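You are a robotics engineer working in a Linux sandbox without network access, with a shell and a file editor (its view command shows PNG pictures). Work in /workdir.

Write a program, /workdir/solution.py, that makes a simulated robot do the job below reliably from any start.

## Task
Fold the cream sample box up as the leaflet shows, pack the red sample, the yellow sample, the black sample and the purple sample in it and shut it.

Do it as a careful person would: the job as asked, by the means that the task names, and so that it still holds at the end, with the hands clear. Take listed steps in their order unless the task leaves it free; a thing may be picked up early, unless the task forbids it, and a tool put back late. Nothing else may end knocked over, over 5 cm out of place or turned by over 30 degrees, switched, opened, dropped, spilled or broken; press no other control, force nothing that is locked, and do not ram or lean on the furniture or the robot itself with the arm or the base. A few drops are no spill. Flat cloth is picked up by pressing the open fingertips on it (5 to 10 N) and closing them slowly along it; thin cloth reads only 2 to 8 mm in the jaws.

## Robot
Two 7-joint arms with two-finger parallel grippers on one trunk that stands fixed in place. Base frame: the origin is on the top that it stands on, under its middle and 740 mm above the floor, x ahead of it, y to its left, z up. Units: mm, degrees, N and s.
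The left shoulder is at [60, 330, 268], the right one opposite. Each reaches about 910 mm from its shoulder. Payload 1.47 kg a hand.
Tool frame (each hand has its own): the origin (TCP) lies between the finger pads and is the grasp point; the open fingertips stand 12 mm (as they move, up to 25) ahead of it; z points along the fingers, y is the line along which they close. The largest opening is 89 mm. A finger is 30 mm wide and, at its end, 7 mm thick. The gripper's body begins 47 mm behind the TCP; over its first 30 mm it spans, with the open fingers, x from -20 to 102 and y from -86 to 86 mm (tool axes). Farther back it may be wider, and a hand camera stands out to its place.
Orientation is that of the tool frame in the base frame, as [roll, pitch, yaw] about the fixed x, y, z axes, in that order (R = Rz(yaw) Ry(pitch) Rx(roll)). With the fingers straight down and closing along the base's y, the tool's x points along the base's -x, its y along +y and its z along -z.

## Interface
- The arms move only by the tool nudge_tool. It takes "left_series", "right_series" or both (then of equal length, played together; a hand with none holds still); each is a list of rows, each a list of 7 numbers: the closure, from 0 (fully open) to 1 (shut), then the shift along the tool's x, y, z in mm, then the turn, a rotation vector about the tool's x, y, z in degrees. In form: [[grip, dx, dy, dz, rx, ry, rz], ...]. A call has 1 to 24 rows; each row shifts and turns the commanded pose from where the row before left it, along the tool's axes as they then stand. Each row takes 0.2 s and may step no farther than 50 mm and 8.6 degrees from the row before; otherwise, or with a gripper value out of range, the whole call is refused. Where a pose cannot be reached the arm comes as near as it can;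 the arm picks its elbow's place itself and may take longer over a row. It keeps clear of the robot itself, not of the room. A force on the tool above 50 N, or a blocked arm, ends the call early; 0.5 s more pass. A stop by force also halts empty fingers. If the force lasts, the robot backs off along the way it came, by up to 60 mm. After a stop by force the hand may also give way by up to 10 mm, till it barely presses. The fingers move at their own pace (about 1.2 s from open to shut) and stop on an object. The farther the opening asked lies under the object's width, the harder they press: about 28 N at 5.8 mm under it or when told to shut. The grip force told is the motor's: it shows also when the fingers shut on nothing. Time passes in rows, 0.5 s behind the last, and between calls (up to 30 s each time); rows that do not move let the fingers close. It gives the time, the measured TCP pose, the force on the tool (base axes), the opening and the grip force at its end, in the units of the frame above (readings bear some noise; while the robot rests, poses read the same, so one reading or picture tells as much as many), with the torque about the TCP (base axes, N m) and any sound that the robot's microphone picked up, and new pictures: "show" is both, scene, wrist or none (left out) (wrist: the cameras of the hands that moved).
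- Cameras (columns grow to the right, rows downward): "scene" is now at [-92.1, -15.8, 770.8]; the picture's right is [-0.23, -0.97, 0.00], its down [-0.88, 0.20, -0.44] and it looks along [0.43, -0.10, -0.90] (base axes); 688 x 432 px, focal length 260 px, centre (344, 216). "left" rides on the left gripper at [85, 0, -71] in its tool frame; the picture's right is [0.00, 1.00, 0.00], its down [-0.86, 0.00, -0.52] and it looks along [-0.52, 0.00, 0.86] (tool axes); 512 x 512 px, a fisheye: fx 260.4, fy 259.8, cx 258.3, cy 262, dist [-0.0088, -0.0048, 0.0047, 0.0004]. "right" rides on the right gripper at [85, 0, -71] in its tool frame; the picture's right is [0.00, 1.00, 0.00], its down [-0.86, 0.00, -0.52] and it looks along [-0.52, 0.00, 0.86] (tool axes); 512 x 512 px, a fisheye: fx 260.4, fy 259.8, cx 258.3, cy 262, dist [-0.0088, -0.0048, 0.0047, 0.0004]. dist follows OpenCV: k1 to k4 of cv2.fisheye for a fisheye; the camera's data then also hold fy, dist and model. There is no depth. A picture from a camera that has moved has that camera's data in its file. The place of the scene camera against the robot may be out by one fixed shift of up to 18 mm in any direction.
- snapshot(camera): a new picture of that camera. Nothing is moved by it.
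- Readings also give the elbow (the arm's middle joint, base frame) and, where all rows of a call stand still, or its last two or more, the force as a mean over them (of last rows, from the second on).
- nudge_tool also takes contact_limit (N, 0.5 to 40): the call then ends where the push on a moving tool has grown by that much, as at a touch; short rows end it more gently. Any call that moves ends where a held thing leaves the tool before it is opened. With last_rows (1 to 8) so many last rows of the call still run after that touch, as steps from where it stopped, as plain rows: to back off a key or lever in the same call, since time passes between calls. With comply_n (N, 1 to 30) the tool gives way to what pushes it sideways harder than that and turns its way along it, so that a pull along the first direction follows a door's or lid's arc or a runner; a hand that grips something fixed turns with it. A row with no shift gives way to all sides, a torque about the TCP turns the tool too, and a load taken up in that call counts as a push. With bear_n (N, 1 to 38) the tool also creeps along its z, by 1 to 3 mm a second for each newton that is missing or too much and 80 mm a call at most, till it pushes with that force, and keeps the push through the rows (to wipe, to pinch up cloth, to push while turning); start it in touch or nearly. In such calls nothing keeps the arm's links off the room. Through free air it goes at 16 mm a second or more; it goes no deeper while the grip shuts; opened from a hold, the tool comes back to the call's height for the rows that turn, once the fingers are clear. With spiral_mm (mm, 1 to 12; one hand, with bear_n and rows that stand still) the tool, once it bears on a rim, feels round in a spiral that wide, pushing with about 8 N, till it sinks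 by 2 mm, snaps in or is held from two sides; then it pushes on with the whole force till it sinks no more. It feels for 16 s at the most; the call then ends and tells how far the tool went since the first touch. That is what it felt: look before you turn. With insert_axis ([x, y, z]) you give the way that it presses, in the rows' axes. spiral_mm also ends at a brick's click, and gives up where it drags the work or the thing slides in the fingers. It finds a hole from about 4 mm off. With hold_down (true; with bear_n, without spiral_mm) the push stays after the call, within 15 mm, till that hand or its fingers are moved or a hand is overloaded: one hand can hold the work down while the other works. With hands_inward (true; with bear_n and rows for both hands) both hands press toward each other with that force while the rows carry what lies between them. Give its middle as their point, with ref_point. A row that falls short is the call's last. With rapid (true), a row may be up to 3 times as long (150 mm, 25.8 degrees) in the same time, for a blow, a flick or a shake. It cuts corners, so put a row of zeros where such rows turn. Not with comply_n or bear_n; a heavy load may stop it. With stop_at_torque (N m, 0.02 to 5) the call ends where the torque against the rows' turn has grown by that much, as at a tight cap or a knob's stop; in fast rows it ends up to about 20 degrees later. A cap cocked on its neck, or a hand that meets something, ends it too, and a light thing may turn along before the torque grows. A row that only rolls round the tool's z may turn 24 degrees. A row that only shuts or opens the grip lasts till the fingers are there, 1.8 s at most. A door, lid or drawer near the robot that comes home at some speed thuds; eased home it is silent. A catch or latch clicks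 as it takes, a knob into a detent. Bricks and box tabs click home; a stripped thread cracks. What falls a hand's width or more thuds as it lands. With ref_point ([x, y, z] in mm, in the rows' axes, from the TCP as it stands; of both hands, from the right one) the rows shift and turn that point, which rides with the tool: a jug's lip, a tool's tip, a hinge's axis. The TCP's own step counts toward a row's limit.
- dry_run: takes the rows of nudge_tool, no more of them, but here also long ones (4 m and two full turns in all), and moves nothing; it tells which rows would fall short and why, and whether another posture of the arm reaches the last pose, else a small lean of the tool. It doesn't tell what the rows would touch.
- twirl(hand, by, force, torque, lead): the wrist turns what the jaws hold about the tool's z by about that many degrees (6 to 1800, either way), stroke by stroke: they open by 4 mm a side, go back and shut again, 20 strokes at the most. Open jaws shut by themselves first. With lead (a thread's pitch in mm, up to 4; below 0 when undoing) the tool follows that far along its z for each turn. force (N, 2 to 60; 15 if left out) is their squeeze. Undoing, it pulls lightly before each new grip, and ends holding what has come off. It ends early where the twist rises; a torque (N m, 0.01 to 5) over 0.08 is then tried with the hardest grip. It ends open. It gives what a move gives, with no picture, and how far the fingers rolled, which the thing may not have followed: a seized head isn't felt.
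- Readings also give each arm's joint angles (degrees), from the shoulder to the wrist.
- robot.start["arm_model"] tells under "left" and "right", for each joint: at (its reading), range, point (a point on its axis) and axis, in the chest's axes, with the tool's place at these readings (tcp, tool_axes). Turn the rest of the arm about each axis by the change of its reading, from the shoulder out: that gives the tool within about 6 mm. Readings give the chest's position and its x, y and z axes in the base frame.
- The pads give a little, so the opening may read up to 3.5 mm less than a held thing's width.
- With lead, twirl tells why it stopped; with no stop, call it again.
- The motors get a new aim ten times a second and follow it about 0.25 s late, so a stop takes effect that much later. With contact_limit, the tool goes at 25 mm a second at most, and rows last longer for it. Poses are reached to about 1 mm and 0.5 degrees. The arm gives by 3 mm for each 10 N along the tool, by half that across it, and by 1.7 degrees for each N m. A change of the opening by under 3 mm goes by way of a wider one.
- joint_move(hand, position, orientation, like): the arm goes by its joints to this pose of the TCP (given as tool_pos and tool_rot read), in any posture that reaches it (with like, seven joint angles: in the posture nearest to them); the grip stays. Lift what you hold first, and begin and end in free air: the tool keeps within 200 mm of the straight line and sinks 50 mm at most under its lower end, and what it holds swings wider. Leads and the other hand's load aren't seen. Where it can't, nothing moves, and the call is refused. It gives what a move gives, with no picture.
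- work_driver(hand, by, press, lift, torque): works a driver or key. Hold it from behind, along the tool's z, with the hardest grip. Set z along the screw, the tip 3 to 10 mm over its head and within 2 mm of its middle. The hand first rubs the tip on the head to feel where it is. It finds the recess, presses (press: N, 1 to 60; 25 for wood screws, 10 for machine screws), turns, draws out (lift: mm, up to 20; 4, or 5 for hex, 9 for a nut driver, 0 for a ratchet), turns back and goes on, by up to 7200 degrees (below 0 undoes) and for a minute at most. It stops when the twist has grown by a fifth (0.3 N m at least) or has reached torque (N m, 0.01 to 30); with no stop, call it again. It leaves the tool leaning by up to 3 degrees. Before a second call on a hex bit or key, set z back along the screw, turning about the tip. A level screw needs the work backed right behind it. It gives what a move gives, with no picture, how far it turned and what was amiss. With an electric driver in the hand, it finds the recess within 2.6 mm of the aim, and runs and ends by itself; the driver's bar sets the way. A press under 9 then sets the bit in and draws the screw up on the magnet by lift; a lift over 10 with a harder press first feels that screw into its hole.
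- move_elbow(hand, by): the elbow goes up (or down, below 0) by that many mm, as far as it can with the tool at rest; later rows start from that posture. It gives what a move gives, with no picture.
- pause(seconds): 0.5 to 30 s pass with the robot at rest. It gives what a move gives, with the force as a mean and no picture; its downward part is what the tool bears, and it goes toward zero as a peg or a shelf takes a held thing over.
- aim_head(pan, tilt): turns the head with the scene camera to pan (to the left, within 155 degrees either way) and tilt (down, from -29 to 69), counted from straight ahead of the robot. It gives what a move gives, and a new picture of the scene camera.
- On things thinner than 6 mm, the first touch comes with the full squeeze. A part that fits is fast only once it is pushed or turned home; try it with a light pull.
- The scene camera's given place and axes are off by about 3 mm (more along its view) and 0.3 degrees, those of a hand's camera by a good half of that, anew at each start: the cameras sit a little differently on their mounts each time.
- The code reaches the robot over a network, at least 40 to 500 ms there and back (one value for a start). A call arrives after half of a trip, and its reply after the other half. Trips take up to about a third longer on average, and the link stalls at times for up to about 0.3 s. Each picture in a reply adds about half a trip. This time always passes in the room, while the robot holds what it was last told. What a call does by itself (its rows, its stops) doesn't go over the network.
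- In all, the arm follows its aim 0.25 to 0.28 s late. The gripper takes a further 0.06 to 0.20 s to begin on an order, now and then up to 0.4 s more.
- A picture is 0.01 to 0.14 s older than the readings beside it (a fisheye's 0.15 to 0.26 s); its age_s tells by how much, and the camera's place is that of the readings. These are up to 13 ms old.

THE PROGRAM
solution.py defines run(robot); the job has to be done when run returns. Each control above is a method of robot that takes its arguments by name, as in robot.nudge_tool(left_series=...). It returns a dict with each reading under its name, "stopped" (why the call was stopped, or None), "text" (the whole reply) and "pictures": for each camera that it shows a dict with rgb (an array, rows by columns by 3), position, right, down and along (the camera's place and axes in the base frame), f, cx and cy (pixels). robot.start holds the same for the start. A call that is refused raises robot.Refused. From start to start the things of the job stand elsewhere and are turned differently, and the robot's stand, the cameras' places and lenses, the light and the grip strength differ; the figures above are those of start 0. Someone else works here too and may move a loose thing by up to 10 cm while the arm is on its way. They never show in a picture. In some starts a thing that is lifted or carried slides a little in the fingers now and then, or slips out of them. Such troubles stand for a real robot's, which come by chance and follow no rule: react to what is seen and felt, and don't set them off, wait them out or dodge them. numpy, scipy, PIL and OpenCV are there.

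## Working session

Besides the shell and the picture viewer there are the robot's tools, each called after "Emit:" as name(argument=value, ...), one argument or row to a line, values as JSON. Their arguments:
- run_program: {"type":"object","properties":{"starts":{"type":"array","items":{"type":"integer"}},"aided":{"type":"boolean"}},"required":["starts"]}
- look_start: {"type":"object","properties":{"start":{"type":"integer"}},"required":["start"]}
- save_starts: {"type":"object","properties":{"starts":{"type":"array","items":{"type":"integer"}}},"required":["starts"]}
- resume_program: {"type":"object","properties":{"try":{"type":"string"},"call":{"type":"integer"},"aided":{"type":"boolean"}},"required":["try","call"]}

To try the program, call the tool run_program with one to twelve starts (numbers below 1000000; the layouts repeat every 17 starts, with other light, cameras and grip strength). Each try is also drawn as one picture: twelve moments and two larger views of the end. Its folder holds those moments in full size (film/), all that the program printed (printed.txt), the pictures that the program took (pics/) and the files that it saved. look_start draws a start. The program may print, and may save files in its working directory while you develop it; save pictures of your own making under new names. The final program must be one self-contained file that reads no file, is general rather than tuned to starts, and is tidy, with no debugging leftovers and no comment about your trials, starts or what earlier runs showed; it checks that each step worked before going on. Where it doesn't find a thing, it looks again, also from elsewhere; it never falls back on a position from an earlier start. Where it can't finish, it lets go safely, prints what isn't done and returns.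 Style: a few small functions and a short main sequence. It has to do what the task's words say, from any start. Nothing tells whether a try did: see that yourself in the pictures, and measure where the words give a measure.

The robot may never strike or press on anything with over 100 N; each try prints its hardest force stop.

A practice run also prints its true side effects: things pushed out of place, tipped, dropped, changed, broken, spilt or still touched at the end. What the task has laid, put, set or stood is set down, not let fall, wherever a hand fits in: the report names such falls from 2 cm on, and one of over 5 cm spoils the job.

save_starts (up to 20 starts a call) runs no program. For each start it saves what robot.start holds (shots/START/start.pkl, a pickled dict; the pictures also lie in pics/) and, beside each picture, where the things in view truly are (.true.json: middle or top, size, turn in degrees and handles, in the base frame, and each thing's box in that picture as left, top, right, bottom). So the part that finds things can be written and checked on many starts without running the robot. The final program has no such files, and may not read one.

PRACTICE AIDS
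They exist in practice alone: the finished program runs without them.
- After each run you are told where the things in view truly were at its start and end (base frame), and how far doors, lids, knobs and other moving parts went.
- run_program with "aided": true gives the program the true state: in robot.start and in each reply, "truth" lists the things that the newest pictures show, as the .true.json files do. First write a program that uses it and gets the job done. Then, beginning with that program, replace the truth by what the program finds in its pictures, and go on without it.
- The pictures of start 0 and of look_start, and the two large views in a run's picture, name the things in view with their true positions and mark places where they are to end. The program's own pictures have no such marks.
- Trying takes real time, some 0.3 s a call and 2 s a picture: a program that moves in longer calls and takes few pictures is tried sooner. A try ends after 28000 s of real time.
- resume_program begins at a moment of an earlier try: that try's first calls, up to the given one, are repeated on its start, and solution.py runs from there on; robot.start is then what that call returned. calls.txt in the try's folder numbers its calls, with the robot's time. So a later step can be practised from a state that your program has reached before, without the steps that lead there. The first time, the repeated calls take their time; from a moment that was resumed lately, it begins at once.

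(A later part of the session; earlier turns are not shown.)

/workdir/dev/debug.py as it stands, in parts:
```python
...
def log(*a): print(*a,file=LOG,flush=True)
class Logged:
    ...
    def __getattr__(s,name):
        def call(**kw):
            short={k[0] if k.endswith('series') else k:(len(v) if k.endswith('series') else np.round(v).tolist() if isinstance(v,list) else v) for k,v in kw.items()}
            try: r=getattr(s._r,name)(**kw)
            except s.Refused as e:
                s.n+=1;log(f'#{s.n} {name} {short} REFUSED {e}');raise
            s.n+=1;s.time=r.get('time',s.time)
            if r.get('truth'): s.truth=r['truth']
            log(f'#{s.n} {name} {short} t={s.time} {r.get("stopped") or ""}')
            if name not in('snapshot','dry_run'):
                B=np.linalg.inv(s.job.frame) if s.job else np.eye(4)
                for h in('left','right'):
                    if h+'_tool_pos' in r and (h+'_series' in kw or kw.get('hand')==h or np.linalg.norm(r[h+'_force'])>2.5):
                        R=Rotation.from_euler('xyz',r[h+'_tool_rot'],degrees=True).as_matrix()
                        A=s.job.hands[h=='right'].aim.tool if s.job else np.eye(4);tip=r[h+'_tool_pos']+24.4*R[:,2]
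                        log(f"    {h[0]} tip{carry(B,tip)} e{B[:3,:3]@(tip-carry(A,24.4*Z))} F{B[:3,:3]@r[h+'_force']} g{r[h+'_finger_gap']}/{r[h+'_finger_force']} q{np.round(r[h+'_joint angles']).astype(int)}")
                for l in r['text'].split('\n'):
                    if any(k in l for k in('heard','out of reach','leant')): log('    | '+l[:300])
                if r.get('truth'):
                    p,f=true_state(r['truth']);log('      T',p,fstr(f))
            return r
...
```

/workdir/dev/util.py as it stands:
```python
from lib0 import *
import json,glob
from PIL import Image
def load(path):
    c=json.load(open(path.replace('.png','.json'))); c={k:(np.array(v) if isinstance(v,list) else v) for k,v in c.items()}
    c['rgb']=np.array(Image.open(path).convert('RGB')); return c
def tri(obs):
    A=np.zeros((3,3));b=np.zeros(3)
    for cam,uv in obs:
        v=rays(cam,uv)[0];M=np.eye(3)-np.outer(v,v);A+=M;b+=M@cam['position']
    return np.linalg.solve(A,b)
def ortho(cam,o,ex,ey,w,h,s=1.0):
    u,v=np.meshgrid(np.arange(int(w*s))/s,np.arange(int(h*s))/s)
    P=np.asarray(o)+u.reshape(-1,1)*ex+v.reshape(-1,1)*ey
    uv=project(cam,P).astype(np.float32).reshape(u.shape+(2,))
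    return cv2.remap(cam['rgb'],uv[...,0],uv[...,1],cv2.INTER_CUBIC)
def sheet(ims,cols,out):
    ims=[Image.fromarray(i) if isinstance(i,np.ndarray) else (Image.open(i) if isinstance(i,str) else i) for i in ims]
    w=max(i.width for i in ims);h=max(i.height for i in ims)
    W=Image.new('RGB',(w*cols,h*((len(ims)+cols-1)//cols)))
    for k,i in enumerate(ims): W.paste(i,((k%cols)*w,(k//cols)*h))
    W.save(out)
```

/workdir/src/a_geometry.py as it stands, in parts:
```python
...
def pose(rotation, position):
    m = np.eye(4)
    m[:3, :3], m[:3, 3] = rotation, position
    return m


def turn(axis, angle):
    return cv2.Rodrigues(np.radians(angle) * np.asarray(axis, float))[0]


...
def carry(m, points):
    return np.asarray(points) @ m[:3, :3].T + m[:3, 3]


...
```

View /workdir/runs/081_start13/film.png

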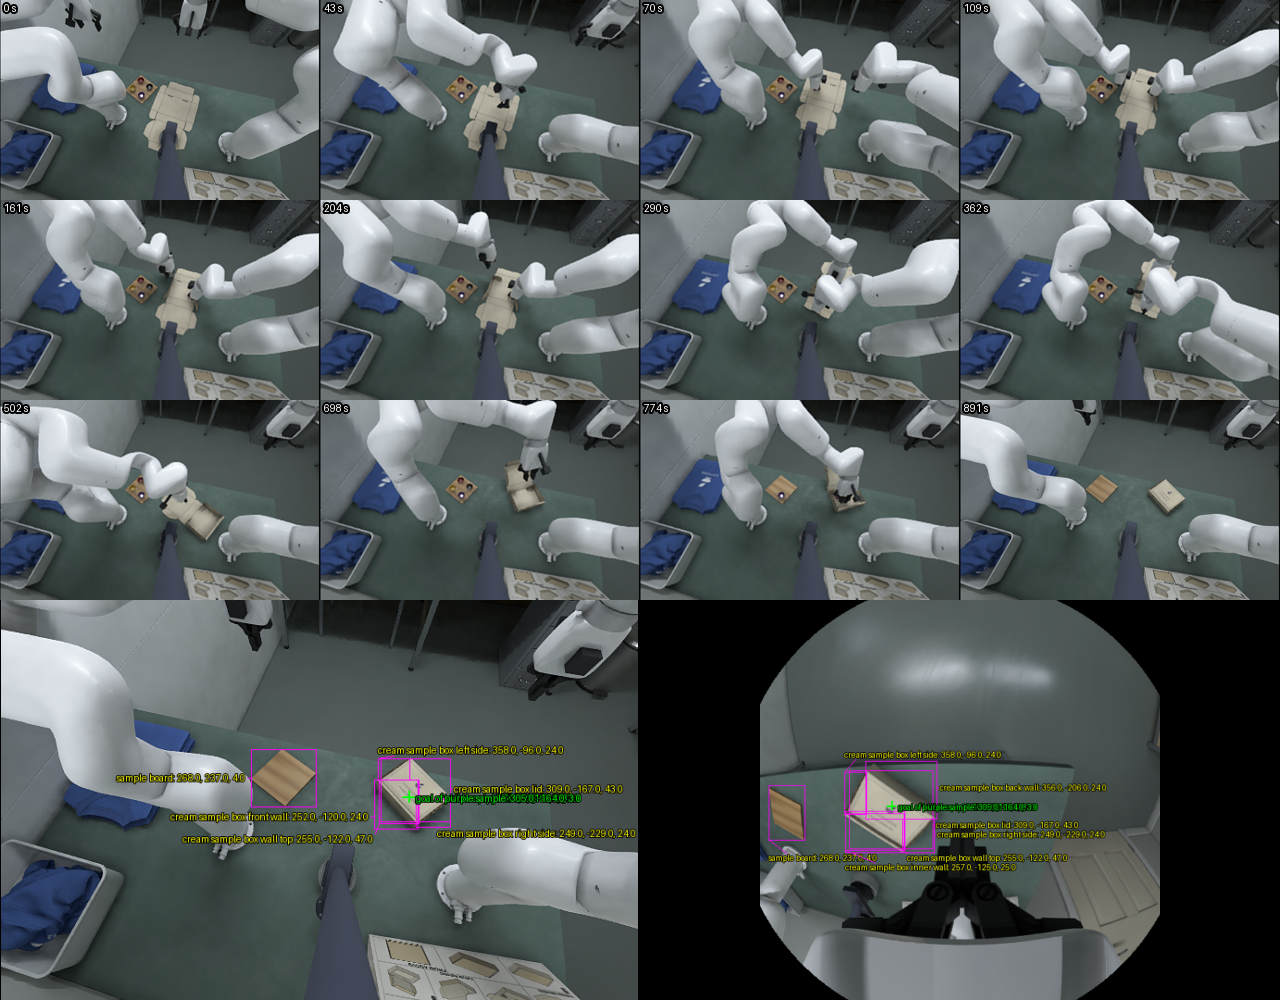

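```bash
cd /workdir; dev/lg 081_start13 'right lid wing' 1 | tail -12;  dev/lg 081_start13 'right lid wing' 2 | tail -9; dev/lg 081_start13 'right lid wing' 4 | tail -22; dev/lg 081_start13 'back wall' 1
```

```text
===== BEGIN right lid wing r23 [147.6 -173.5 330.9]
#305 joint_move {'hand': 'left', l tip[-34.6 185.1 110.8] e[-119.4 183.4 0.2] F[-0.7 -0.6 0.4] g24.2/0.0 T Lbe=94 Ls=92 Rbe=94 Rs=91 wt=86 [147.7 -173. -29.1]
#306 {'l': 1} t=503.7 l tip[-34.6 185. 110.8] e[0.4 -0. -0.3] F[0.3 -0.5 1. ] g0.0/21.6 T 
#307 joint_move {'hand': 'right', r tip[143.7 188. 110.4] e[-205.3 172.8 -189.6] F[-1.3 -0.1 0.1] g0.2/22.7 T  LOOK ['l', 'r'] moved 1.0 err [-0.5 0.3 0. ] | Lbe=90 Lfe=90 Ls=88 Rbe=90 Rfe=90 Rs=88 fw=89 iw=93 wt=87
#310 {'l': 4} t=507.8 l tip[-35.1 184.6 12.7] e[-0.1 -0.4 0.7] F[0.1 -0. -0.8] g0.0/22.7 T 
#311 {'l': 7} t=510.4 stopped in row 7 (left hand): the force on the tool passed its limit at 51 N (the readings are from after th l tip[-33. 184. 5.3] e[2.9 -2.6 5.4] F[0.3 0.4 1.5] g0.0/22.1 T [148. -175.1 -28.9]
#312 {'l': 5} t=512.0 l tip[-36.3 182.1 115.7] e[-3.2 -1.9 4.7] F[-0.1 0.6 -0.1] g0.0/22.5 T  LOOK ['l', 'r'] moved 1.9 err [-0.5 0.4 -0.2] | Lbe=90 Lfe=90 Ls=88 Rbe=90 Rfe=90 Rs=88 fw=89 iw=93 wt=87
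===== #293 r23 Rw=0/0
===== Setback: stopped in row 7 (left hand): the force on the tool passed its limit at 51 N (the readings are from after the
#319 {'l': 4} t=516.6 l tip[-35.8 185.7 13.1] e[-0.8 0.7 1.1] F[-0.1 0.2 -0.8] g0.0/22.8 T 
#320 {'l': 7} t=518.6 l tip[-34. 184.6 4.8] e[1.9 -2. 4.9] F[-8.5 8.1 37.5] g0.0/21.8 T [148.3 -176.3 -28.7]
#321 {'l': 2} t=519.6 l tip[-34. 184.7 5.2] e[1.8 -3.8 3.1] F[-5.1 0.7 22.2] g0.0/21.8 T 
#322 {'l': 2} t=520.6 l tip[-34. 184.6 4.9] e[2.3 -4.6 4.8] F[-10.5 2.5 36.5] g0.0/21.9 T [148.5 -176.3 -28.9]
#323 {'l': 2} t=521.6 l tip[-34. 184.7 5.3] e[3. -4.7 3.1] F[-6.1 -3.4 18.7] g0.0/21.6 T 
#324 {'l': 2} t=522.8 stopped in row 2 (left hand): the force on the tool passed its limit at 50 N (the readings are from after th l tip[-33.6 184.1 5.4] e[4.5 -4.9 6.1] F[-2.9 1.7 7. ] g0.0/22.1 T [148.4 -177. -29.1]
#325 {'l': 5} t=524.5 l tip[-36.4 185.3 110.9] e[-2.7 1.1 -0.1] F[0.7 0.3 0.8] g0.0/22.9 T  LOOK ['l', 'r'] moved 1.9 err [-0.6 0.4 -0.2] | Lbe=90 Lfe=90 Ls=88 Rbe=90 Rfe=90 Rs=88 fw=89 iw=93 wt=87
===== #314 r23 Rw=0/0
===== Setback: stopped in row 2 (left hand): the force on the tool passed its limit at 50 N (the readings are from after the
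#336 joint_move {'hand': 'right', r tip[144.2 188.2 110.4] e[1.9 -1.8 -0.2] F[0. 0. -0.3] g0.2/22.5 T Lbe=94 Ls=92 Rbe=94 Rs=91 wt=86 [149. -179.8 -28.8]
#337 joint_move {'hand': 'left', l tip[-35.2 184.6 111.5] e[0.1 -1.6 0.5] F[-1.1 -0.9 -0.3] g0.0/22.5 T  LOOK ['l', 'r'] moved 0.1 err [-0.6 0.4 -0.4] | Lbe=90 Lfe=90 Ls=88 Rbe=90 Rfe=90 Rs=88 fw=89 iw=93 wt=87
#340 {'l': 4} t=537.2 l tip[-35.8 184.3 12.6] e[-0.8 -0.7 0.6] F[0.7 -0.3 -0.2] g0.0/22.8 T 
#341 {'l': 7} t=539.2 l tip[-35.2 184.9 4.8] e[0.7 -1.7 4.9] F[-9.6 9.2 39. ] g0.0/22.0 T [149.4 -181. -29.1]
#342 {'l': 2} t=540.3 l tip[-35.2 184.9 5.2] e[0.8 -3.8 2.8] F[-6.3 3.3 21.7] g0.0/22.1 T 
#343 {'l': 2} t=541.3 l tip[-35.2 185. 5.1] e[1.7 -5.4 5.2] F[-8.7 1.9 31.4] g0.0/22.3 T 
#344 {'l': 1} t=542.1 l tip[-35.2 185. 5.3] e[2.4 -5.7 4.8] F[-3.6 -3.5 19.8] g0.0/22.1 T 
#345 {'l': 2} t=543.1 l tip[-35.2 185. 5. ] e[2.7 -5.3 6.6] F[-9.4 4.5 42. ] g0.0/22.3 T 
#346 {'l': 2} t=544.1 l tip[-35.1 185. 5.3] e[2.4 -5.5 3.1] F[-2.7 -5.4 18. ] g0.0/21.7 T  LOOK ['r'] moved 0.8 err [-0.9 0.8 -0.1] | Lbe=90 Lfe=90 Ls=88 Rbe=90 Rfe=90 Rs=88 fw=89 iw=93 wt=87
#348 {'r': 3} t=545.7 l tip[-35.9 185.5 5.4] e[2.4 -5.5 3.2] F[-3.3 -4.1 18.2] g0.0/22.0 r tip[140.7 188.2 5. ] e[0.5 0.2 -1.5] F[0.3 0.5 0. ] g0.2/22.9 T 
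#349 {'r': 4} t=547.1 l tip[-35.8 185.6 5.3] e[2.5 -5.5 3.1] F[-2.2 -4.4 17.6] g0.0/22.0 r tip[137.9 188.5 0.1] e[-0.3 0.5 -0.4] F[-0.6 0. 1.2] g0.2/22.4 T 
#350 {'r': 4} t=548.5 l tip[-35.9 185.5 5.4] e[2.5 -5.5 3.2] F[-3.9 -3.8 17.8] g0.0/22.6 r tip[134.1 188.2 0. ] e[2.8 0.4 1.1] F[4.7 -2.3 5.7] g0.2/21.3 T [149.7 -181. -29.1]
#351 {'r': 2} t=549.5 l tip[-36.1 185.6 5.4] e[2.2 -5.4 3.2] F[-3.1 -3.7 17. ] g0.0/22.1 r tip[134. 188.1 0.1] e[5. 0.8 1. ] F[6.8 0. 0.8] g0.2/21.6 T 
#352 {'r': 2} t=550.6 l tip[-36. 185.6 5.3] e[2.1 -5.3 3.1] F[-4.4 -3.8 18.7] g0.0/22.0 r tip[134.1 188.2 0.2] e[6.9 1.2 2.1] F[10.9 -0.6 1.3] g0.2/22.1 T [149.4 -181. -29.1]
#353 {'r': 13} t=553.8 l tip[-36.6 185.9 5.1] e[1.3 -5. 2.9] F[-5.8 -2.1 23.1] g0.0/21.4 r tip[127.9 189.3 20. ] e[7.4 1.3 2.9] F[13.7 -1.9 3.8] g0.2/22.4 T Rw=33 [150. -180.3 -28.7]
#354 {'r': 2} t=554.8 l tip[-35.9 185.5 5.1] e[1.3 -5. 2.9] F[-5.7 -1.8 23.2] g0.0/21.6 r tip[137.6 187.5 22.8] e[-0.6 -0.5 -1. ] F[0.8 0.2 -0.4] g0.2/22.9 T Rw=11
#355 {'r': 3} t=556.0 l tip[-35.8 185.5 5.1] e[1.4 -5. 2.9] F[-6.5 -2.1 23.2] g0.0/22.4 r tip[137.6 187.6 1. ] e[-0.6 -0.4 -0.5] F[-0.7 0.3 -0.9] g0.2/22.6 T 
#356 {'r': 19} t=560.4 l tip[-35.9 185.6 5.1] e[1.3 -4.9 2.9] F[-6.8 -1. 23. ] g0.0/22.2 r tip[75.2 188.7 13.8] e[1. 0.7 1.6] F[2.4 -0.6 3.2] g0.2/22.0 T Rw=154
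#357 pause {'seconds': 4} t=565.0 l tip[-35.8 185.6 5.1] e[1.4 -4.8 2.9] F[-5.1 -2.4 22.3] g0.0/22.0 r tip[75.2 188.6 13.5] e[1. 0.7 1.3] F[2.7 0.1 2.2] g0.2/21.7 T Rw=155
#358 {'r': 6} t=566.9 l tip[-35.9 185.6 5.1] e[1.4 -4.8 2.9] F[-4.8 -1.9 21.9] g0.0/22.1 r tip[126.4 189.5 59.2] e[-0.4 1.5 0.5] F[-0.2 -0.2 -0.5] g0.2/23.2 T Rw=89
#359 {'l': 5, 'r': 5} t=568.5 l tip[-37.9 186.6 111.1] e[-2. 1. 0.] F[-0.5 -0.3 0.5] g0.0/22.2 r tip[125.9 190. 110.5] e[-0.5 0.5 -0.1] F[-1.1 0.2 0.7] g0.2/22.9 T [150. -178.3 -28.7] LOOK ['l', 'r'] moved 1.9 err [0. 0.3 -0.4] | Lbe=90 Lfe=90 Ls=88 Rbe=90 Rfe=90 Rs=88 Rw=90 fw=89 iw=93 wt=87
===== #335 r23 Rw=90/89

===== BEGIN back wall l19 [294.1 -164.3 300.5]
#419 joint_move {'hand': 'left', l tip[-83.4 223.8 116.2] e[-169.8 221.9 5.6] F[-0.1 0.5 0. ] g24.0/0.3 T Lbe=94 Ls=92 Lw=90 Rbe=94 Rs=91 Rw=89 f=57 [294.5 -165. -59.1]
#420 {'l': 1} t=663.9 l tip[-82.4 223.5 116.6] e[-0.1 -0.1 0.3] F[-0.8 1. 0.7] g26.8/0.0 T 
#421 joint_move {'hand': 'right', r tip[30.4 -16.4 110.6] e[-196.6 -75. -189.4] F[-0.6 0.8 -0.3] g0.2/22.7 T Lfe=90 Rfe=90 fw=89 iw=93 wt=86 [294.3 -164.9 -59. ] LOOK ['r', 'l'] moved 1.9 err [-1.4 -1.2 -0.8] | Lbe=90 Lfe=90 Ls=88 Lw=90 Rbe=90 Rfe=90 Rs=88 Rw=90 f=58 fw=89 iw=93 wt=87
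#424 {'r': 4} t=668.1 r tip[28.9 -15.5 12. ] e[-1.1 0.5 -0.6] F[0.6 -0.1 0.7] g0.2/23.1 T [294.4 -165. -59.1]
#425 {'r': 6} t=669.9 r tip[29.6 -17.7 6.3] e[0.4 0.1 3.8] F[-1.2 -2.5 10.5] g0.2/22.1 T 
#426 {'r': 2} t=670.9 r tip[29.5 -17.6 6.1] e[2. 2. 6.4] F[0.5 -3.9 17.4] g0.2/22.2 T 
#427 {'r': 1} t=671.7 r tip[29.5 -17.5 6.1] e[3. 3.5 7.2] F[2.5 -4.5 19.8] g0.2/21.8 T [294.4 -164.8 -59.2]
#428 {'r': 1} t=672.5 r tip[29.4 -17.6 6.1] e[3.3 4.6 7.2] F[5. -1.7 17.7] g0.2/21.9 T  LOOK ['l'] moved 9.0 err [-1.1 -10.5 -0.6] | Lbe=90 Lfe=90 Ls=88 Lw=90 Rbe=90 Rfe=90 Rs=88 Rw=90 f=58 fw=89 iw=93 wt=87
===== ERR [-1.1 -10.5 -0.6]
#430 {'l': 7} t=675.1 l tip[-82.1 179. 19.2] e[0.2 0.4 -0.5] F[0.5 0.2 0.2] g26.8/0.2 r tip[29. -8.5 6.1] e[3.2 4.7 7.2] F[2.8 -0.7 17.8] g0.2/22.0 T [294.2 -164.9 -59. ]
#431 {'l': 1} t=676.9 l tip[-82.6 179.2 20. ] e[-0.4 0.6 0.3] F[-3.1 -0.3 -0.1] g3.0/25.1 r tip[29. -8.5 6.1] e[3.1 4.7 7.2] F[4.1 -0.9 16.3] g0.2/22.4 T [294.5 -164.9 -59. ]
#432 {'l': 13} t=680.1 l tip[-87.9 51.4 109.4] e[-5.6 4.8 -2. ] F[-7.5 6.9 -2.8] g3.0/24.9 r tip[27.9 -11.6 6.4] e[1.9 1.8 7.5] F[-0.1 -7.4 26. ] g0.2/21.9 T Lw=86 bw=91 l=-9 [287. -165.6 -54.5]
#433 pause {'seconds': 3} t=683.8 l tip[-86.7 53.7 109.5] e[-5.5 4.1 -1.9] F[-6.8 7. -2. ] g3.0/24.4 r tip[29.7 -8.6 6.3] e[2.6 1.8 7.4] F[2.6 -8.6 25.8] g0.2/21.6 T [286.9 -165.9 -54.3]
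#434 {'l': 8} t=686.0 l tip[-82.6 128. 95.6] e[-0.3 0.6 -0.5] F[-1.6 0.5 -3. ] g3.0/25.2 r tip[30.1 -5.3 6.1] e[3.7 5.1 7.2] F[6.4 -1.3 18.2] g0.2/21.6 T Lw=89 l=-12 [294.2 -165.2 -59. ]
#435 {'l': 1} t=687.2 l tip[-83.2 123.9 96.7] e[0.2 -0.2 0.6] F[-0.4 1.1 -0.3] g26.6/0.0 r tip[28.8 -8.7 6. ] e[3.4 5. 7.1] F[4.8 -1.7 17.8] g0.2/22.0 T bw=43 l=-4 [294.1 -164.8 -58.8]
#436 {'l': 4} t=688.6 l tip[-82.6 129.4 155.6] e[-0.3 1.3 -0.7] F[-0.2 -0.3 1.5] g26.6/0.1 r tip[28.9 -8.5 6. ] e[3.3 5. 7.1] F[5.3 -0.8 18. ] g0.2/22.0 T 
#437 {'r': 5} t=690.2 r tip[28.8 -8.1 112.7] e[-0.3 0.4 1.4] F[-1.2 0.3 0.1] g0.2/22.4 T [293.2 -164.2 -59. ] LOOK ['r', 'l'] moved 7.9 err [-1.1 -1.6 -0.2] | Lbe=90 Lfe=90 Ls=88 Lw=90 Rbe=90 Rfe=90 Rs=88 Rw=90 bw=42 f=58 fw=89 iw=93 wt=87
===== #407 l19 bw=42/-1
```

```bash
cd /workdir; cat > /tmp/c1.py <<'E'
exec(open('/workdir/dev/off.py').read())
S=pickle.load(open('/workdir/shots/0/start.pkl','rb'));AM=S['arm_model']
def jac(h,q):
    M=AM[h];T=np.eye(4);P=[];A=[]
    for a,p,ax,qq in zip(M['at'],M['point'],M['axis'],q):
        P.append(carry(T,p));A.append(T[:3,:3]@ax);r=turn(ax,qq-a);T=T@pose(r,p-r@p)
    R=T[:3,:3]@np.array(M['tool_axes']).T;tip=carry(T,M['tcp'])+24*R[:,2]
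    return np.cross(A,tip-np.array(P)),R,tip
rows=[]
for f in glob.glob('/workdir/runs/08[12]*/log.txt'):
    yaw=0;stop=False
    for l in open(f):
        if l[0]=='#':stop='stopped' in l or 'bear_n' in l or 'joint' in l
        m=re.match(r'      T \[(.*?)\]',l)
        if m:yaw=float(m[1].split()[2])
        m=re.match(r'    (.) tip\[(.*?)\] e\[(.*?)\] F\[(.*?)\] g(.*?)/.* q\[(.*?)\]',l)
        if m and not stop:
            tip,e,F,q=(np.array(m[k].split(),float) for k in(2,3,4,6));R=turn(Z,yaw)
            if np.linalg.norm(F)>10 and float(m[5])<1 and tip[2]<12: rows.append(({'l':'left','r':'right'}[m[1]],q,R@e,R@F))
seen={};[seen.setdefault((r[0],tuple(r[1]),tuple(r[2].round())),r) for r in rows];rows=list(seen.values());print(len(rows),jac('left',S['left_joint angles'])[2],S['left_tool_pos'])
from scipy.optimize import nnls
Am=[];b=[]
for h,q,e,F in rows:
    J,R,_=jac(h,q);Am.append(np.column_stack([*(j*(j@F)*1e-6 for j in J),F,R[:,2]*(R[:,2]@F)]));b.append(e)
Am=np.vstack(Am);b=np.hstack(b)
for cols in([0,1,2,3,4,5,6,7,8],[0,1,2,3,4,5],[7]):
    c,_=nnls(Am[:,cols],b);r=(b-Am[:,cols]@c).reshape(-1,3);print(c.round(2).tolist(),r.std(0).round(2).tolist(),r.mean(0))
E
python3 /tmp/c1.py; dev/lg 082_start0 'front wall' 1 | sed -e 's/ l tip[^]]*] e[^]]*] F\[[^]]*\] g0.[0-9]\/[0-9.]* r/ r/' | tail -n +6
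```

```text
138 [491.7 356.8  -2.5] [492.3, 356.5, 290.0]
[0.95, 1.54, 1.66, 0.95, 0.0, 2.12, 6152986.08, 0.05, 0.11] [0.89, 0.89, 1.47] [-0.3 -0.1  0.1]
[1.07, 2.51, 1.7, 0.43, 0.0, 3.61] [1.24, 1.17, 1.86] [-0.7 -0.   1.2]
[0.43] [2.56, 4.47, 3.56] [ 4.2 -1.9  0.3]
#149 {'r': 1} t=253.6 r tip[0.2 -144.3 110.2] e[0.2 0.1 -0.5] F[-0.1 0.3 0.5] g48.4/0.1 T  LOOK ['l', 'r'] moved 1.1 err [0.1 -0. -0.4] | Lbe=-20 Lfe=90 Ls=88 Rbe=-20 Rfe=90 Rs=88
#152 {'l': 4} t=255.5 l tip[0.4 43.9 14.3] e[0.4 -0.1 -0.8] F[0.7 -0.4 -0.8] g0.0/23.2 T [293.2 -53. -97. ]
#153 {'l': 7} t=257.5 l tip[-0.6 42.2 8.5] e[1.4 1.4 6.1] F[-1.8 -1.5 12.2] g0.0/21.8 T 
#154 {'l': 4} t=258.9 l tip[-0.6 42.2 8.2] e[3.7 5.2 11.9] F[-0.7 0.7 22.2] g0.0/21.5 T 
#155 {'l': 2} t=259.9 l tip[-0.6 42.2 8. ] e[4.5 7.4 14.2] F[-1.2 1.3 26.7] g0.0/22.2 T 
#156 {'l': 1} t=260.7 l tip[-0.6 42.1 8. ] e[5. 8.8 15.2] F[0. 3.6 25.4] g0.0/21.8 T  LOOK ['r'] moved 1.2 err [-0.5 -0.9 -0.1] | Lbe=-20 Lfe=90 Ls=88 Rbe=-20 Rfe=90 Rs=88
#158 {'r': 6} t=262.8 r tip[0.6 -144.8 15.3] e[0.6 -0.3 1. ] F[-1. 0.5 -0.3] g48.4/0.0 T [293.2 -53. -96.9]
#159 {'r': 3} t=264.0 r tip[0.1 -144.4 1. ] e[0.1 0. 1.3] F[-0.2 0.8 0.1] g48.4/0.1 T 
#160 {'r': 3} t=265.2 r tip[-1.2 -135.5 0.3] e[-1.2 -1.1 0.7] F[0.1 -3.8 5. ] g49.5/2.8 T 
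#161 {'r': 3} t=266.4 r tip[-0.1 -134. 6.2] e[-0.1 -3.6 -0.6] F[-2.1 -11.9 1.8] g50.2/5.4 T fw=2 iw=4 wt=4 [293.6 -53. -96.9]
#162 {'r': 3} t=267.7 r tip[0.1 -127.1 23.3] e[0.1 -4.4 0.5] F[0.2 -14.2 4.1] g51.3/8.1 T iw=16 wt=16 [294. -53.2 -96.6]
#163 {'r': 3} t=269.4 r tip[-0.3 -110.1 40.2] e[-0.3 -2.9 1.9] F[3.3 -8.5 9.4] g50.2/4.8 T iw=56 wt=10 [294.4 -53. -96.9]
#164 {'r': 3} t=270.6 r tip[0.1 -140.8 32.9] e[0.1 0.7 0.4] F[0.3 0.3 0.8] g48.6/0.1 T Rs=87 iw=25 wt=2
#165 {'r': 3} t=271.8 r tip[-0.3 -142.9 3.6] e[-0.3 0.6 0.1] F[0.4 0.2 0.2] g48.6/0.2 T [294.2 -53. -96.9]
#166 {'r': 7} t=273.8 r tip[-0. -124.2 19.7] e[-0. -0.8 0.2] F[1. -2.4 0.1] g48.7/0.7 T fw=3 iw=32 wt=5
#167 {'r': 4} t=275.2 r tip[-0.8 -98.8 31. ] e[-0.8 -0.9 2. ] F[1.9 -3.8 0.6] g49.2/2.4 T fw=5 iw=61 wt=13
#168 {'r': 4} t=276.6 r tip[-1.7 -117.6 25. ] e[-1.7 -0.1 1.5] F[-0.3 -2.5 0.8] g3.1/25.4 T fw=3 iw=73
#169 {'r': 12} t=279.5 r tip[-1.1 -62.2 72.2] e[-1.1 -2. 0.3] F[-3.3 -3.8 -1. ] g3.1/24.6 T Lfe=90 Rfe=90 fw=89 iw=14 [294. -53.8 -96.6]
#170 pause {'seconds': 2} t=282.1 r tip[-1.1 -61.6 72.1] e[-0.9 -1.8 0.2] F[-3.5 -2.6 -1.4] g3.1/25.0 T fw=90 iw=13 [294. -53.8 -96.5]
#171 {'r': 7} t=284.1 r tip[0.5 -91.8 118.8] e[0.5 -0.4 1.3] F[0.1 0.4 -0.7] g48.2/0.0 T Rfe=89 fw=48 iw=31 wt=2 [293.8 -53.8 -96.4]
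#172 {'r': 6} t=285.9 r tip[-0.3 -140.6 66.6] e[-0.3 -0.1 1.1] F[0.8 0.6 -0.3] g48.2/0.1 T Lfe=88 [293.6 -53.8 -96.4]
#173 {'r': 16} t=289.7 r tip[-0.6 -47.7 49. ] e[-0.6 -0.4 1.8] F[1.2 -1.4 3.8] g44.6/0.2 T Lfe=92 Rfe=90 fw=91 iw=74 wt=13
#174 {'r': 5} t=291.3 r tip[-2. -50.7 42.1] e[-2. 5.2 9.6] F[5.8 8.7 21.4] g34.4/23.6 T Lfe=90 Ls=80 fw=90 iw=100 wt=7 [293. -53. -96.7]
#175 {'r': 4} t=293.7 r tip[-2.8 -58.9 40.8] e[-2.8 6.6 8.6] F[5.2 8.9 17.6] g22.6/24.0 T Ls=82 iw=113 wt=11 [290. -52.2 -97.3]
#176 {'r': 8} t=295.9 r tip[41.6 -59.3 39.7] e[-18.4 3.7 13.1] F[-22.3 -2.4 16.1] g23.2/28.4 T Ls=84 iw=121 wt=15 [284.6 -80. -83.8]
#177 {'r': 6} t=297.5 stopped in row 6 (right hand): the force on the tool passed its limit at 52 N (the readings are from after t r tip[33.7 -55.7 38.8] e[-26.3 7.3 33.3] F[2. 0. 4.1] g14.8/8.9 T Ls=86 iw=126 wt=19 [286. -93. -96.]
#178 {'r': 1} t=299.5 r tip[34.1 -56.9 39.5] e[-0.1 0. 0.7] F[-1.1 0.4 2.5] g35.2/0.5 T Lfe=89 Rfe=89 fw=84 iw=111 wt=12
#179 {'l': 5, 'r': 5} t=301.1 r tip[34.6 -55.8 108.1] e[0.9 0.4 -2.5] F[0.4 -0.1 0.9] g35.2/0.0 T Lfe=88 fw=52 iw=71 wt=8 [295. -94.8 -95.5] LOOK ['l', 'r'] moved 35.7 err [0.2 -0.8 -0.3] | Lbe=-20 Lfe=90 Ls=88 Rbe=-20 Rfe=90 Rs=88 fw=58 iw=55 wt=40
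===== #133 r23 fw=58/52 wt=40/8 iw=55/71
===== Setback: stopped in row 6 (right hand): the force on the tool passed its limit at 52 N (the readings are from after the
#182 {'l': 1, 'r': 1} t=302.5 r tip[0.9 -67.1 125.7] e[1. 1.4 -1.6] F[-0.7 0.1 -0.1] g35.2/0.2 T 
```

```bash
cd /workdir; dev/lg 082_start14 'front wall' 1 | sed -e 's/ r tip[^]]*] e[^]]*] F\[[^]]*\] g0.[0-9]\/[0-9.]* T/ T/' -e 's/| Lbe.*//' | tail -n +13 | cut -c1-200; dev/lg 082_start7 'front wall' 1 | sed -e 's/ r tip[^]]*] e[^]]*] F\[[^]]*\] g0.[0-9]\/[0-9.]* T/ T/' -e 's/| Lbe.*//' | tail -n +15 | cut -c1-220
```

```text
#136 {'l': 3} t=269.8 l tip[-0.1 -137.3 0.2] e[-0.1 -2.9 0.6] F[-0.2 -4.1 3.5] g49.0/2.4 T [313.8 -14.8 -159.6]
#137 {'l': 3} t=271.2 l tip[0.4 -136.1 5.2] e[0.4 -5.7 -1.7] F[-1.9 -10. 0.3] g50.4/4.6 T iw=3 wt=4 [313.4 -15.2 -159.2]
#138 {'l': 3} t=273.3 l tip[0.8 -130.7 20.2] e[0.8 -8. -2.6] F[1.7 -13.6 3.7] g51.3/7.5 T iw=12 wt=12 [313.6 -15.6 -159.3]
#139 {'l': 3} t=274.7 l tip[0.4 -111. 41.3] e[0.4 -3.8 3. ] F[3.8 -10.7 11.6] g50.8/5.9 T iw=56 wt=9 [313.8 -15.8 -159.3]
#140 {'l': 3} t=276.3 l tip[-0.1 -141.2 32.7] e[-0.1 0.3 0.2] F[0.8 -1.3 -0.3] g48.4/0.2 T iw=25
#141 {'l': 3} t=277.8 l tip[0.1 -143.5 3.1] e[0.1 -0.1 -0.4] F[-0.9 0.8 0.2] g48.4/0.0 T [313.6 -15.6 -159.3]
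#142 {'l': 7} t=280.1 l tip[0.2 -124.6 20. ] e[0.2 -1.2 0.5] F[-0.3 -2.1 0.8] g48.7/1.5 T fw=3 iw=36 wt=5
#143 {'l': 4} t=281.8 l tip[-0.3 -99.9 29.1] e[-0.3 -1.9 0.1] F[1. -3.8 1.9] g48.7/1.5 T fw=7 iw=60 wt=13
#144 {'l': 4} t=283.5 l tip[-0.1 -118.4 24.1] e[-0.1 -0.9 0.6] F[-0.2 -2.3 1.9] g3.3/22.1 T fw=5 iw=71
#145 {'l': 12} t=286.8 l tip[-0.8 -63.2 70.5] e[-0.8 -3. -1.4] F[-0.7 -3.5 -2. ] g3.3/22.0 T Lfe=90 fw=90 iw=13 [313.6 -15.4 -159.3]
#146 pause {'seconds': 2} t=289.7 l tip[-1. -63. 70.5] e[-0.9 -2.8 -1.4] F[-0.5 -3. -0.9] g3.3/21.8 T 
#147 {'l': 7} t=292.0 l tip[-0.3 -91.6 118.8] e[-0.3 -0.2 1.3] F[0.5 0.1 0.5] g48.8/0.0 T fw=49 iw=30 wt=2 [313.4 -15.4 -159.3]
#148 {'l': 6} t=294.0 l tip[-0.1 -139.9 65.9] e[-0.1 0.5 0.4] F[0.3 0.2 0. ] g48.8/0.1 T [313.4 -15. -159.1]
#149 {'l': 16} t=298.2 l tip[-0.7 -47.5 48.5] e[-0.7 -0.2 1.3] F[-1.4 -1.5 2.3] g43.8/0.1 T Lfe=91 fw=91 iw=74 wt=14
#150 {'l': 5} t=300.6 l tip[-0.3 -55.7 34.3] e[-0.3 0.2 1.8] F[-0.9 -1.2 3.6] g28.2/3.8 T Lfe=90 fw=88 iw=116 wt=11
#151 {'l': 3} t=302.4 stopped in row 3 (left hand): the held thing left the tool; the commanded pose is now the measured one l tip[-0.2 -60.6 35.1] e[-0.2 5. 2.9] F[-0.6 -1. 0.8] g17.9/16.7 T Ls=86 fw
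#152 {'r': 8} t=305.0 l tip[-0.7 -60.6 35.3] e[-0.2 -0.9 0.2] F[-1.4 -4.2 1.2] g15.9/25.0 T Ls=87 iw=131 wt=15 [313. -14. -159.5]
#153 {'l': 2} t=306.3 l tip[-0.7 -61.1 35.2] e[-0.4 3.6 3. ] F[-0.4 4.1 1.3] g15.7/25.0 T iw=132 wt=17
#154 {'l': 8} t=308.8 l tip[-51.1 -60.3 27.8] e[8.9 2.7 1.2] F[15.2 3.4 7.7] g21.4/15.3 T Ls=89 iw=133 wt=24 [331.4 -2.6 -171.7]
#155 {'l': 6} t=310.9 l tip[-59.1 -60.4 12.7] e[0.9 2.6 7.1] F[4.3 -3.9 19.6] g18.0/13.4 T Rs=90 fw=91 iw=125 wt=49 [331.8 -2.2 -172.3]
#156 {'r': 8} t=313.4 l tip[-59.7 -63. 6.6] e[0.3 -0. 1. ] F[-0.7 -0.1 2.6] g13.3/3.3 T fw=90 iw=122 wt=51 [345. -1.6 -159.9]
#157 {'l': 1} t=314.6 l tip[-59.6 -63.7 6.2] e[0.4 -0.7 0.6] F[0.1 -1.2 3.1] g11.8/7.8 T fw=91 iw=123 wt=53
#158 {'r': 1} t=315.7 l tip[-59.8 -63.2 6. ] e[0.2 -0.2 0.4] F[-0.4 -1.3 2.4] g11.4/7.0 T iw=122 wt=55 [345. -2.2 -159.7]
#159 {'r': 7} t=318.0 T iw=121 wt=56 [345. -2.4 -159.9]
#160 {'r': 5} t=319.9 T wt=57 [345. -2.6 -159.9]
#161 {'l': 1} t=321.4 l tip[-59.9 -63. 6.1] e[0.1 0. 0.5] F[-1. 1.1 -0.3] g31.5/1.2 T Lfe=89 Rs=89 fw=87 iw=109 wt=41 [342.8 5.4 -159.4]
#162 {'l': 5, 'r': 5} t=323.2 l tip[-59.3 -63.2 111. ] e[0.6 -0.3 0.4] F[-0.4 -0. 0. ] g32.7/2.5 T fw=86 iw=107 wt=39 [344. 9. -159.2] LOOK ['r', 'l'] moved 78.0 err [-39. 0.5 -0.9] 
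===== ERR [-39. 0.5 -0.9]
===== #122 l15 fw=58/86 wt=40/39 iw=55/107
===== Setback: the fingers meet nothing
#165 {'l': 1, 'r': 1} t=325.6 l tip[18.4 -52.3 126.6] e[0.4 -0.8 -0.7] F[1. -0.7 0.1] g32.7/2.5 T Rfe=89 [344.2 10. -158.9]
#149 {'l': 3} t=274.0 l tip[-0.6 -128.9 21.3] e[-0.6 -6.2 -1.5] F[-0.9 -12.4 2.2] g51.9/6.9 T fw=3 iw=12 wt=12 [389.2 36.2 -91.5]
#150 {'l': 3} t=275.4 l tip[0. -112.4 39.5] e[0. -5.2 1.2] F[-5.1 -11.5 12.5] g52.4/7.8 T iw=44 wt=16 [389.4 36. -91.7]
#151 {'l': 3} t=276.7 l tip[-0.1 -141.7 33.4] e[-0.1 -0.2 0.9] F[-0.2 0.9 0.2] g48.9/0.1 T iw=17 wt=4 [389.4 36. -91.5]
#152 {'l': 3} t=278.2 l tip[0.7 -143.3 3.9] e[0.7 0.1 0.4] F[-0.1 -0.2 0.3] g48.9/0.0 T 
#153 {'l': 7} t=280.4 l tip[-0.5 -125.2 19.8] e[-0.5 -1.7 0.3] F[-0.8 -3.4 -0.2] g49.5/1.8 T fw=2 iw=28 wt=9
#154 {'l': 4} t=282.1 l tip[-0.7 -99.7 29.2] e[-0.7 -1.7 0.2] F[-0.5 -4.1 1.4] g50.1/2.0 T fw=9 iw=48 wt=18
#155 {'l': 4} t=283.6 l tip[0.2 -117.1 24.8] e[0.2 0.4 1.3] F[-0.2 2.7 -0.3] g3.3/17.0 T fw=8 iw=62 [389.2 35.8 -91.5]
#156 {'l': 12} t=286.9 l tip[-0.2 -63.7 71. ] e[-0.2 -3.4 -0.8] F[1.6 -2.8 -1. ] g3.3/17.2 T Rfe=89 Rs=84 bw=2 fw=87 iw=11 wt=3 [388.6 36.2 -91.7]
#157 pause {'seconds': 2} t=289.7 l tip[-0.1 -63.2 71. ] e[-0.2 -3.3 -0.8] F[2.2 -3.3 -2.3] g3.3/17.2 T 
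#158 {'l': 7} t=291.9 l tip[0.5 -91.9 118. ] e[0.5 -0.4 0.5] F[0.5 0.3 0.3] g48.8/0.1 T fw=46 iw=27 wt=7
#159 {'l': 6} t=293.9 l tip[-0.1 -142.1 66.4] e[-0.1 -1.6 0.9] F[0.3 0.3 -0.4] g48.8/0.1 T Rfe=88
#160 {'l': 16} t=298.4 l tip[0.4 -47.5 48.7] e[0.4 -0.2 1.4] F[-1.3 -1.2 2.1] g44.9/0.7 T Rbe=-26 Rfe=91 fw=91 iw=67 wt=19
#161 {'l': 5} t=300.2 l tip[1.2 -54.3 34.7] e[1.2 1.6 2.2] F[0.1 1.5 3.6] g28.1/2.4 T Rfe=89 fw=88 iw=111 wt=16
#162 {'l': 3} t=302.1 l tip[1.1 -60.5 35.6] e[1.1 5. 3.4] F[-0.1 9.2 3.2] g17.4/15.8 T Rfe=90 Rs=85 fw=90 iw=124 wt=20 [386.6 36.4 -91.5]
#163 {'l': 8} t=304.5 l tip[-52.4 -58.1 33.1] e[7.6 4.9 6.5] F[7.9 5.4 7.7] g17.9/7.0 T Rs=87 iw=129 wt=21 [385. 43.6 -94.7]
#164 {'l': 6} t=306.5 l tip[-56.3 -57.9 9.6] e[3.7 5.1 4. ] F[3.7 7.6 3.9] g14.1/5.0 T fw=91 iw=124 wt=50 [384.8 43.6 -94.9]
#165 {'r': 8} t=309.4 T Rs=88 fw=90 iw=122 wt=49 [380.8 48.4 -91.3]
#166 {'l': 1} t=310.6 l tip[-60.2 -64.4 5.6] e[-0.2 -1.4 0. ] F[0.4 0. -0.1] g12.5/7.8 T fw=91 iw=123 wt=52 [381.8 48.4 -91.3]
#167 {'r': 1} t=311.6 T iw=122 wt=55 [382.2 48.4 -91.3]
#168 {'r': 7} t=314.3 T fw=90 iw=119 wt=60 [383. 48.6 -91.3]
#169 {'r': 4} t=316.3 stopped in row 4 (left hand): the held thing left the tool; the commanded pose is now the measured one r tip[68.9 -60.6 50.3] e[-1.1 3.8 9.6] F[0.3 -1.2 3.4] g0.2/16.3 | heard: click, click T Rs=89 
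#170 {'l': 1} t=317.3 l tip[-60.6 -63.3 5.2] e[-0.6 -0.3 -0.4] F[-0.7 -1. 1.4] g10.3/1.0 T [384. 48.4 -91.3]
#171 {'r': 6} t=319.3 T [384.4 48.2 -91.7]
#172 {'r': 2} t=320.5 T iw=98 wt=83
#173 {'r': 2} t=321.8 T iw=97 wt=84 [384.4 48.4 -91.5]
#174 {'r': 1} t=322.8 T 
#175 {'l': 1} t=324.3 l tip[-59.9 -63.5 5.2] e[0.1 -0.5 -0.4] F[0.1 -1. 0.4] g9.9/8.5 T iw=96 [384.4 48.6 -91.5]
#176 {'r': 24} t=329.9 l tip[-59.9 -63. 5.2] e[-0.1 -0.3 -0.4] F[-2.1 -1.4 0.9] g9.9/8.6 T [384.4 48.8 -91.7]
#177 {'r': 5} t=331.7 T [384.6 48.2 -91.7]
#178 {'r': 1} t=332.7 T [384.8 48.6 -91.3]
#179 {'l': 1} t=334.1 l tip[-59.6 -62.8 5.2] e[0.2 -0.1 -0.4] F[0.1 0.3 0.9] g32.8/0.1 T fw=89 wt=83 [384.2 48.6 -91.3]
#180 {'l': 5, 'r': 5} t=335.9 l tip[-60.6 -62.9 110.8] e[-1. -0.1 0.2] F[0.3 0.4 0.2] g32.8/0.0 T  LOOK ['r', 'l'] moved 11.4 err [-2.3 -2.9 -0.3] 
===== #133 l43 fw=89/89 wt=87/83 iw=93/96
===== t=335.9 real=488 Lbe=-29 Lfe=90 Ls=89 Rbe=-26 Rfe=90 Rs=89 fw=89 iw=96 wt=83
```

```bash
cd /workdir; grep -n "^#17[2-5]" -A4 runs/082_start0/log.txt | cut -c1-170; sed -n 168,176p runs/082_start0/calls.txt | cut -c1-200
```

```text
520:#172 nudge_tool {'r': 6} t=285.9 
521-    l tip[ 0.2 42.8  7.8] e[ 5.5  9.4 15. ] F[ 1.5  4.  25.3] g0.0/22.5 q[ 34  32  15 108   8  58  35]
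522-    r tip[  -0.3 -140.6   66.6] e[-0.3 -0.1  1.1] F[ 0.8  0.6 -0.3] g48.2/0.1 q[ 32 -27  55 161  12  36  -9]
523-      T [293.6 -53.8 -96.4] Lbe=-22 Lfe=88 Ls=78 Rbe=-25 Rfe=89 Rs=87 fw=48 iw=31 wt=2
524:#173 nudge_tool {'r': 16} t=289.7 
525-    l tip[ 0.1 42.8  7.8] e[ 5.4  9.3 15. ] F[ 1.   4.9 24.3] g0.0/21.7 q[ 34  32  15 108   8  58  35]
526-    r tip[ -0.6 -47.7  49. ] e[-0.6 -0.4  1.8] F[ 1.2 -1.4  3.8] g44.6/0.2 q[ 14 -17  53 160  -3  25 -14]
527-      T [293.6 -53.8 -96.4] Lbe=-22 Lfe=92 Ls=78 Rbe=-25 Rfe=90 Rs=87 fw=91 iw=74 wt=13
528:#174 nudge_tool {'r': 5} t=291.3 
529-    l tip[-0.2 42.2  8. ] e[ 5.1  8.5 15.2] F[ 0.2  3.2 24.9] g0.0/21.9 q[ 34  32  15 108   8  58  35]
530-    r tip[ -2.  -50.7  42.1] e[-2.   5.2  9.6] F[ 5.8  8.7 21.4] g34.4/23.6 q[ 16 -12  47 158   4  27 -24]
531-      T [293.  -53.  -96.7] Lbe=-22 Lfe=90 Ls=80 Rbe=-25 Rfe=90 Rs=87 fw=90 iw=100 wt=7
532:#175 nudge_tool {'r': 4} t=293.7 
533-    l tip[ 0.4 40.2  8. ] e[ 5.2  5.7 15.1] F[-1.3 -1.5 27.7] g0.0/21.9 q[ 34  32  16 108   8  58  35]
534-    r tip[ -2.8 -58.9  40.8] e[-2.8  6.6  8.6] F[ 5.2  8.9 17.6] g22.6/24.0 q[ 18 -10  43 156  11  31 -31]
535-      T [290.  -52.2 -97.3] Lbe=-22 Lfe=90 Ls=82 Rbe=-25 Rfe=90 Rs=87 fw=90 iw=113 wt=11
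536-#176 nudge_tool {'r': 8} t=295.9 
168 279.5 s nudge_tool
169 282.1 s pause
170 284.1 s nudge_tool
171 285.9 s nudge_tool
172 289.7 s nudge_tool
173 291.3 s nudge_tool
174 293.7 s nudge_tool
175 295.9 s nudge_tool
176 297.5 s nudge_tool
```

```bash
cd /workdir; sed -i "s/s.n+=1;log(f'#{s.n} {name} {short} REFUSED/log(f'#{s.n} {name} {short} REFUSED/" dev/debug.py; grep -h REFUSED runs/08[012]*/log.txt | cut -c1-20,200-420; dev/lg 082_start0 'left front ear' 1 | sed -e 's/| Lbe.*//' | tail -n 9 | cut -c1-200;  awk '/^#/{n=$1} /^      T/{if(match($0,/Ls=[0-9]+/)){v=substr($0,RSTART,RLENGTH); if(v!=p)printf "%s %s; ",n,v; p=v}} /BEGIN|SLIDE/{printf "\n%s %s %s %s: ",$2,$3,$4,$5}' runs/082_start0/log.txt | head -9
```

```text
#64 joint_move {'haned
#106 {'l': 5} t=178.6 l tip[45.9 28.1 3.2] e[0.2 0.7 2.8] F[2. -1.2 6.6] g0.0/22.6 T 
#107 {'l': 2} t=179.6 l tip[45.4 28.2 2.8] e[-1.1 1.8 5.4] F[4.4 -1.1 15.4] g0.0/22.7 T [249.6 -97.6 133.4] LOOK ['r'] moved 0.9 err [0.5 0.9 -0.4] 
#109 {'r': 5} t=181.5 l tip[45. 27.4 2.8] e[-1.3 1.8 5.4] F[5.1 -1.2 14.2] g0.0/22.0 r tip[-128.9 -63.3 13.3] e[-0.1 -0.8 0.2] F[-0.4 0.1 0.3] g0.0/21.4 T [249.6 -97.8 133.3]
#110 {'r': 15} t=185.1 l tip[44.8 27.5 2.8] e[-1.6 2. 5.4] F[3.9 -1.6 13.9] g0.0/22.9 r tip[-56.1 -35.7 13.6] e[0.6 -0.5 0.5] F[0.7 0.4 -0.8] g0.0/21.7 T Lfe=154 Ls=78 [250. -98. 133.4]
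#111 pause {'seconds': 4} t=189.6 l tip[44.9 27.5 2.9] e[-1.8 2. 5.5] F[3.7 -1.4 13.6] g0.0/21.7 T Lfe=153
#112 {'r': 12} t=192.6 l tip[45. 27.4 2.9] e[-1.9 2. 5.5] F[3.6 0.2 13.3] g0.0/22.4 r tip[-111.3 -24.2 35.7] e[0.7 0.8 0.6] F[-0.3 0.1 0.1] g0.0/21.1 T Lfe=88 [250.4 -98. 133.4]
#113 {'r': 8} t=194.8 l tip[45. 27.4 2.9] e[-2.1 2.1 5.5] F[3.5 -0.4 13.7] g0.0/22.6 r tip[-108.1 -25.8 34.9] e[-0.1 -0.8 -0.2] F[-1.4 -0. 0.7] g0.0/21.2 T 
#114 {'l': 5, 'r': 5} t=196.4 l tip[45.6 26. 111.7] e[0.4 -1.4 0.6] F[-0. -1.8 -0.2] g0.0/23.0 r tip[-106.7 -25. 112. ] e[1.2 0.8 0.9] F[-0.2 -1. -0.2] g0.0/21.4 T [249.6 -97.4 133.4] LOOK ['l', 'r'] 
===== #100 r37 Lfe=90/88

SLIDE right [-5. -3.2: 
SLIDE left [-1.7 5.7: 
BEGIN right side r14: 
SLIDE left [87. 0.: 
BEGIN left side r32: #92 Ls=35; #93 Ls=12; #95 Ls=144; #96 Ls=153; #97 Ls=87; 
BEGIN left front ear: #110 Ls=78; 
BEGIN right front ear: 
SLIDE left [87. 0.: 
```

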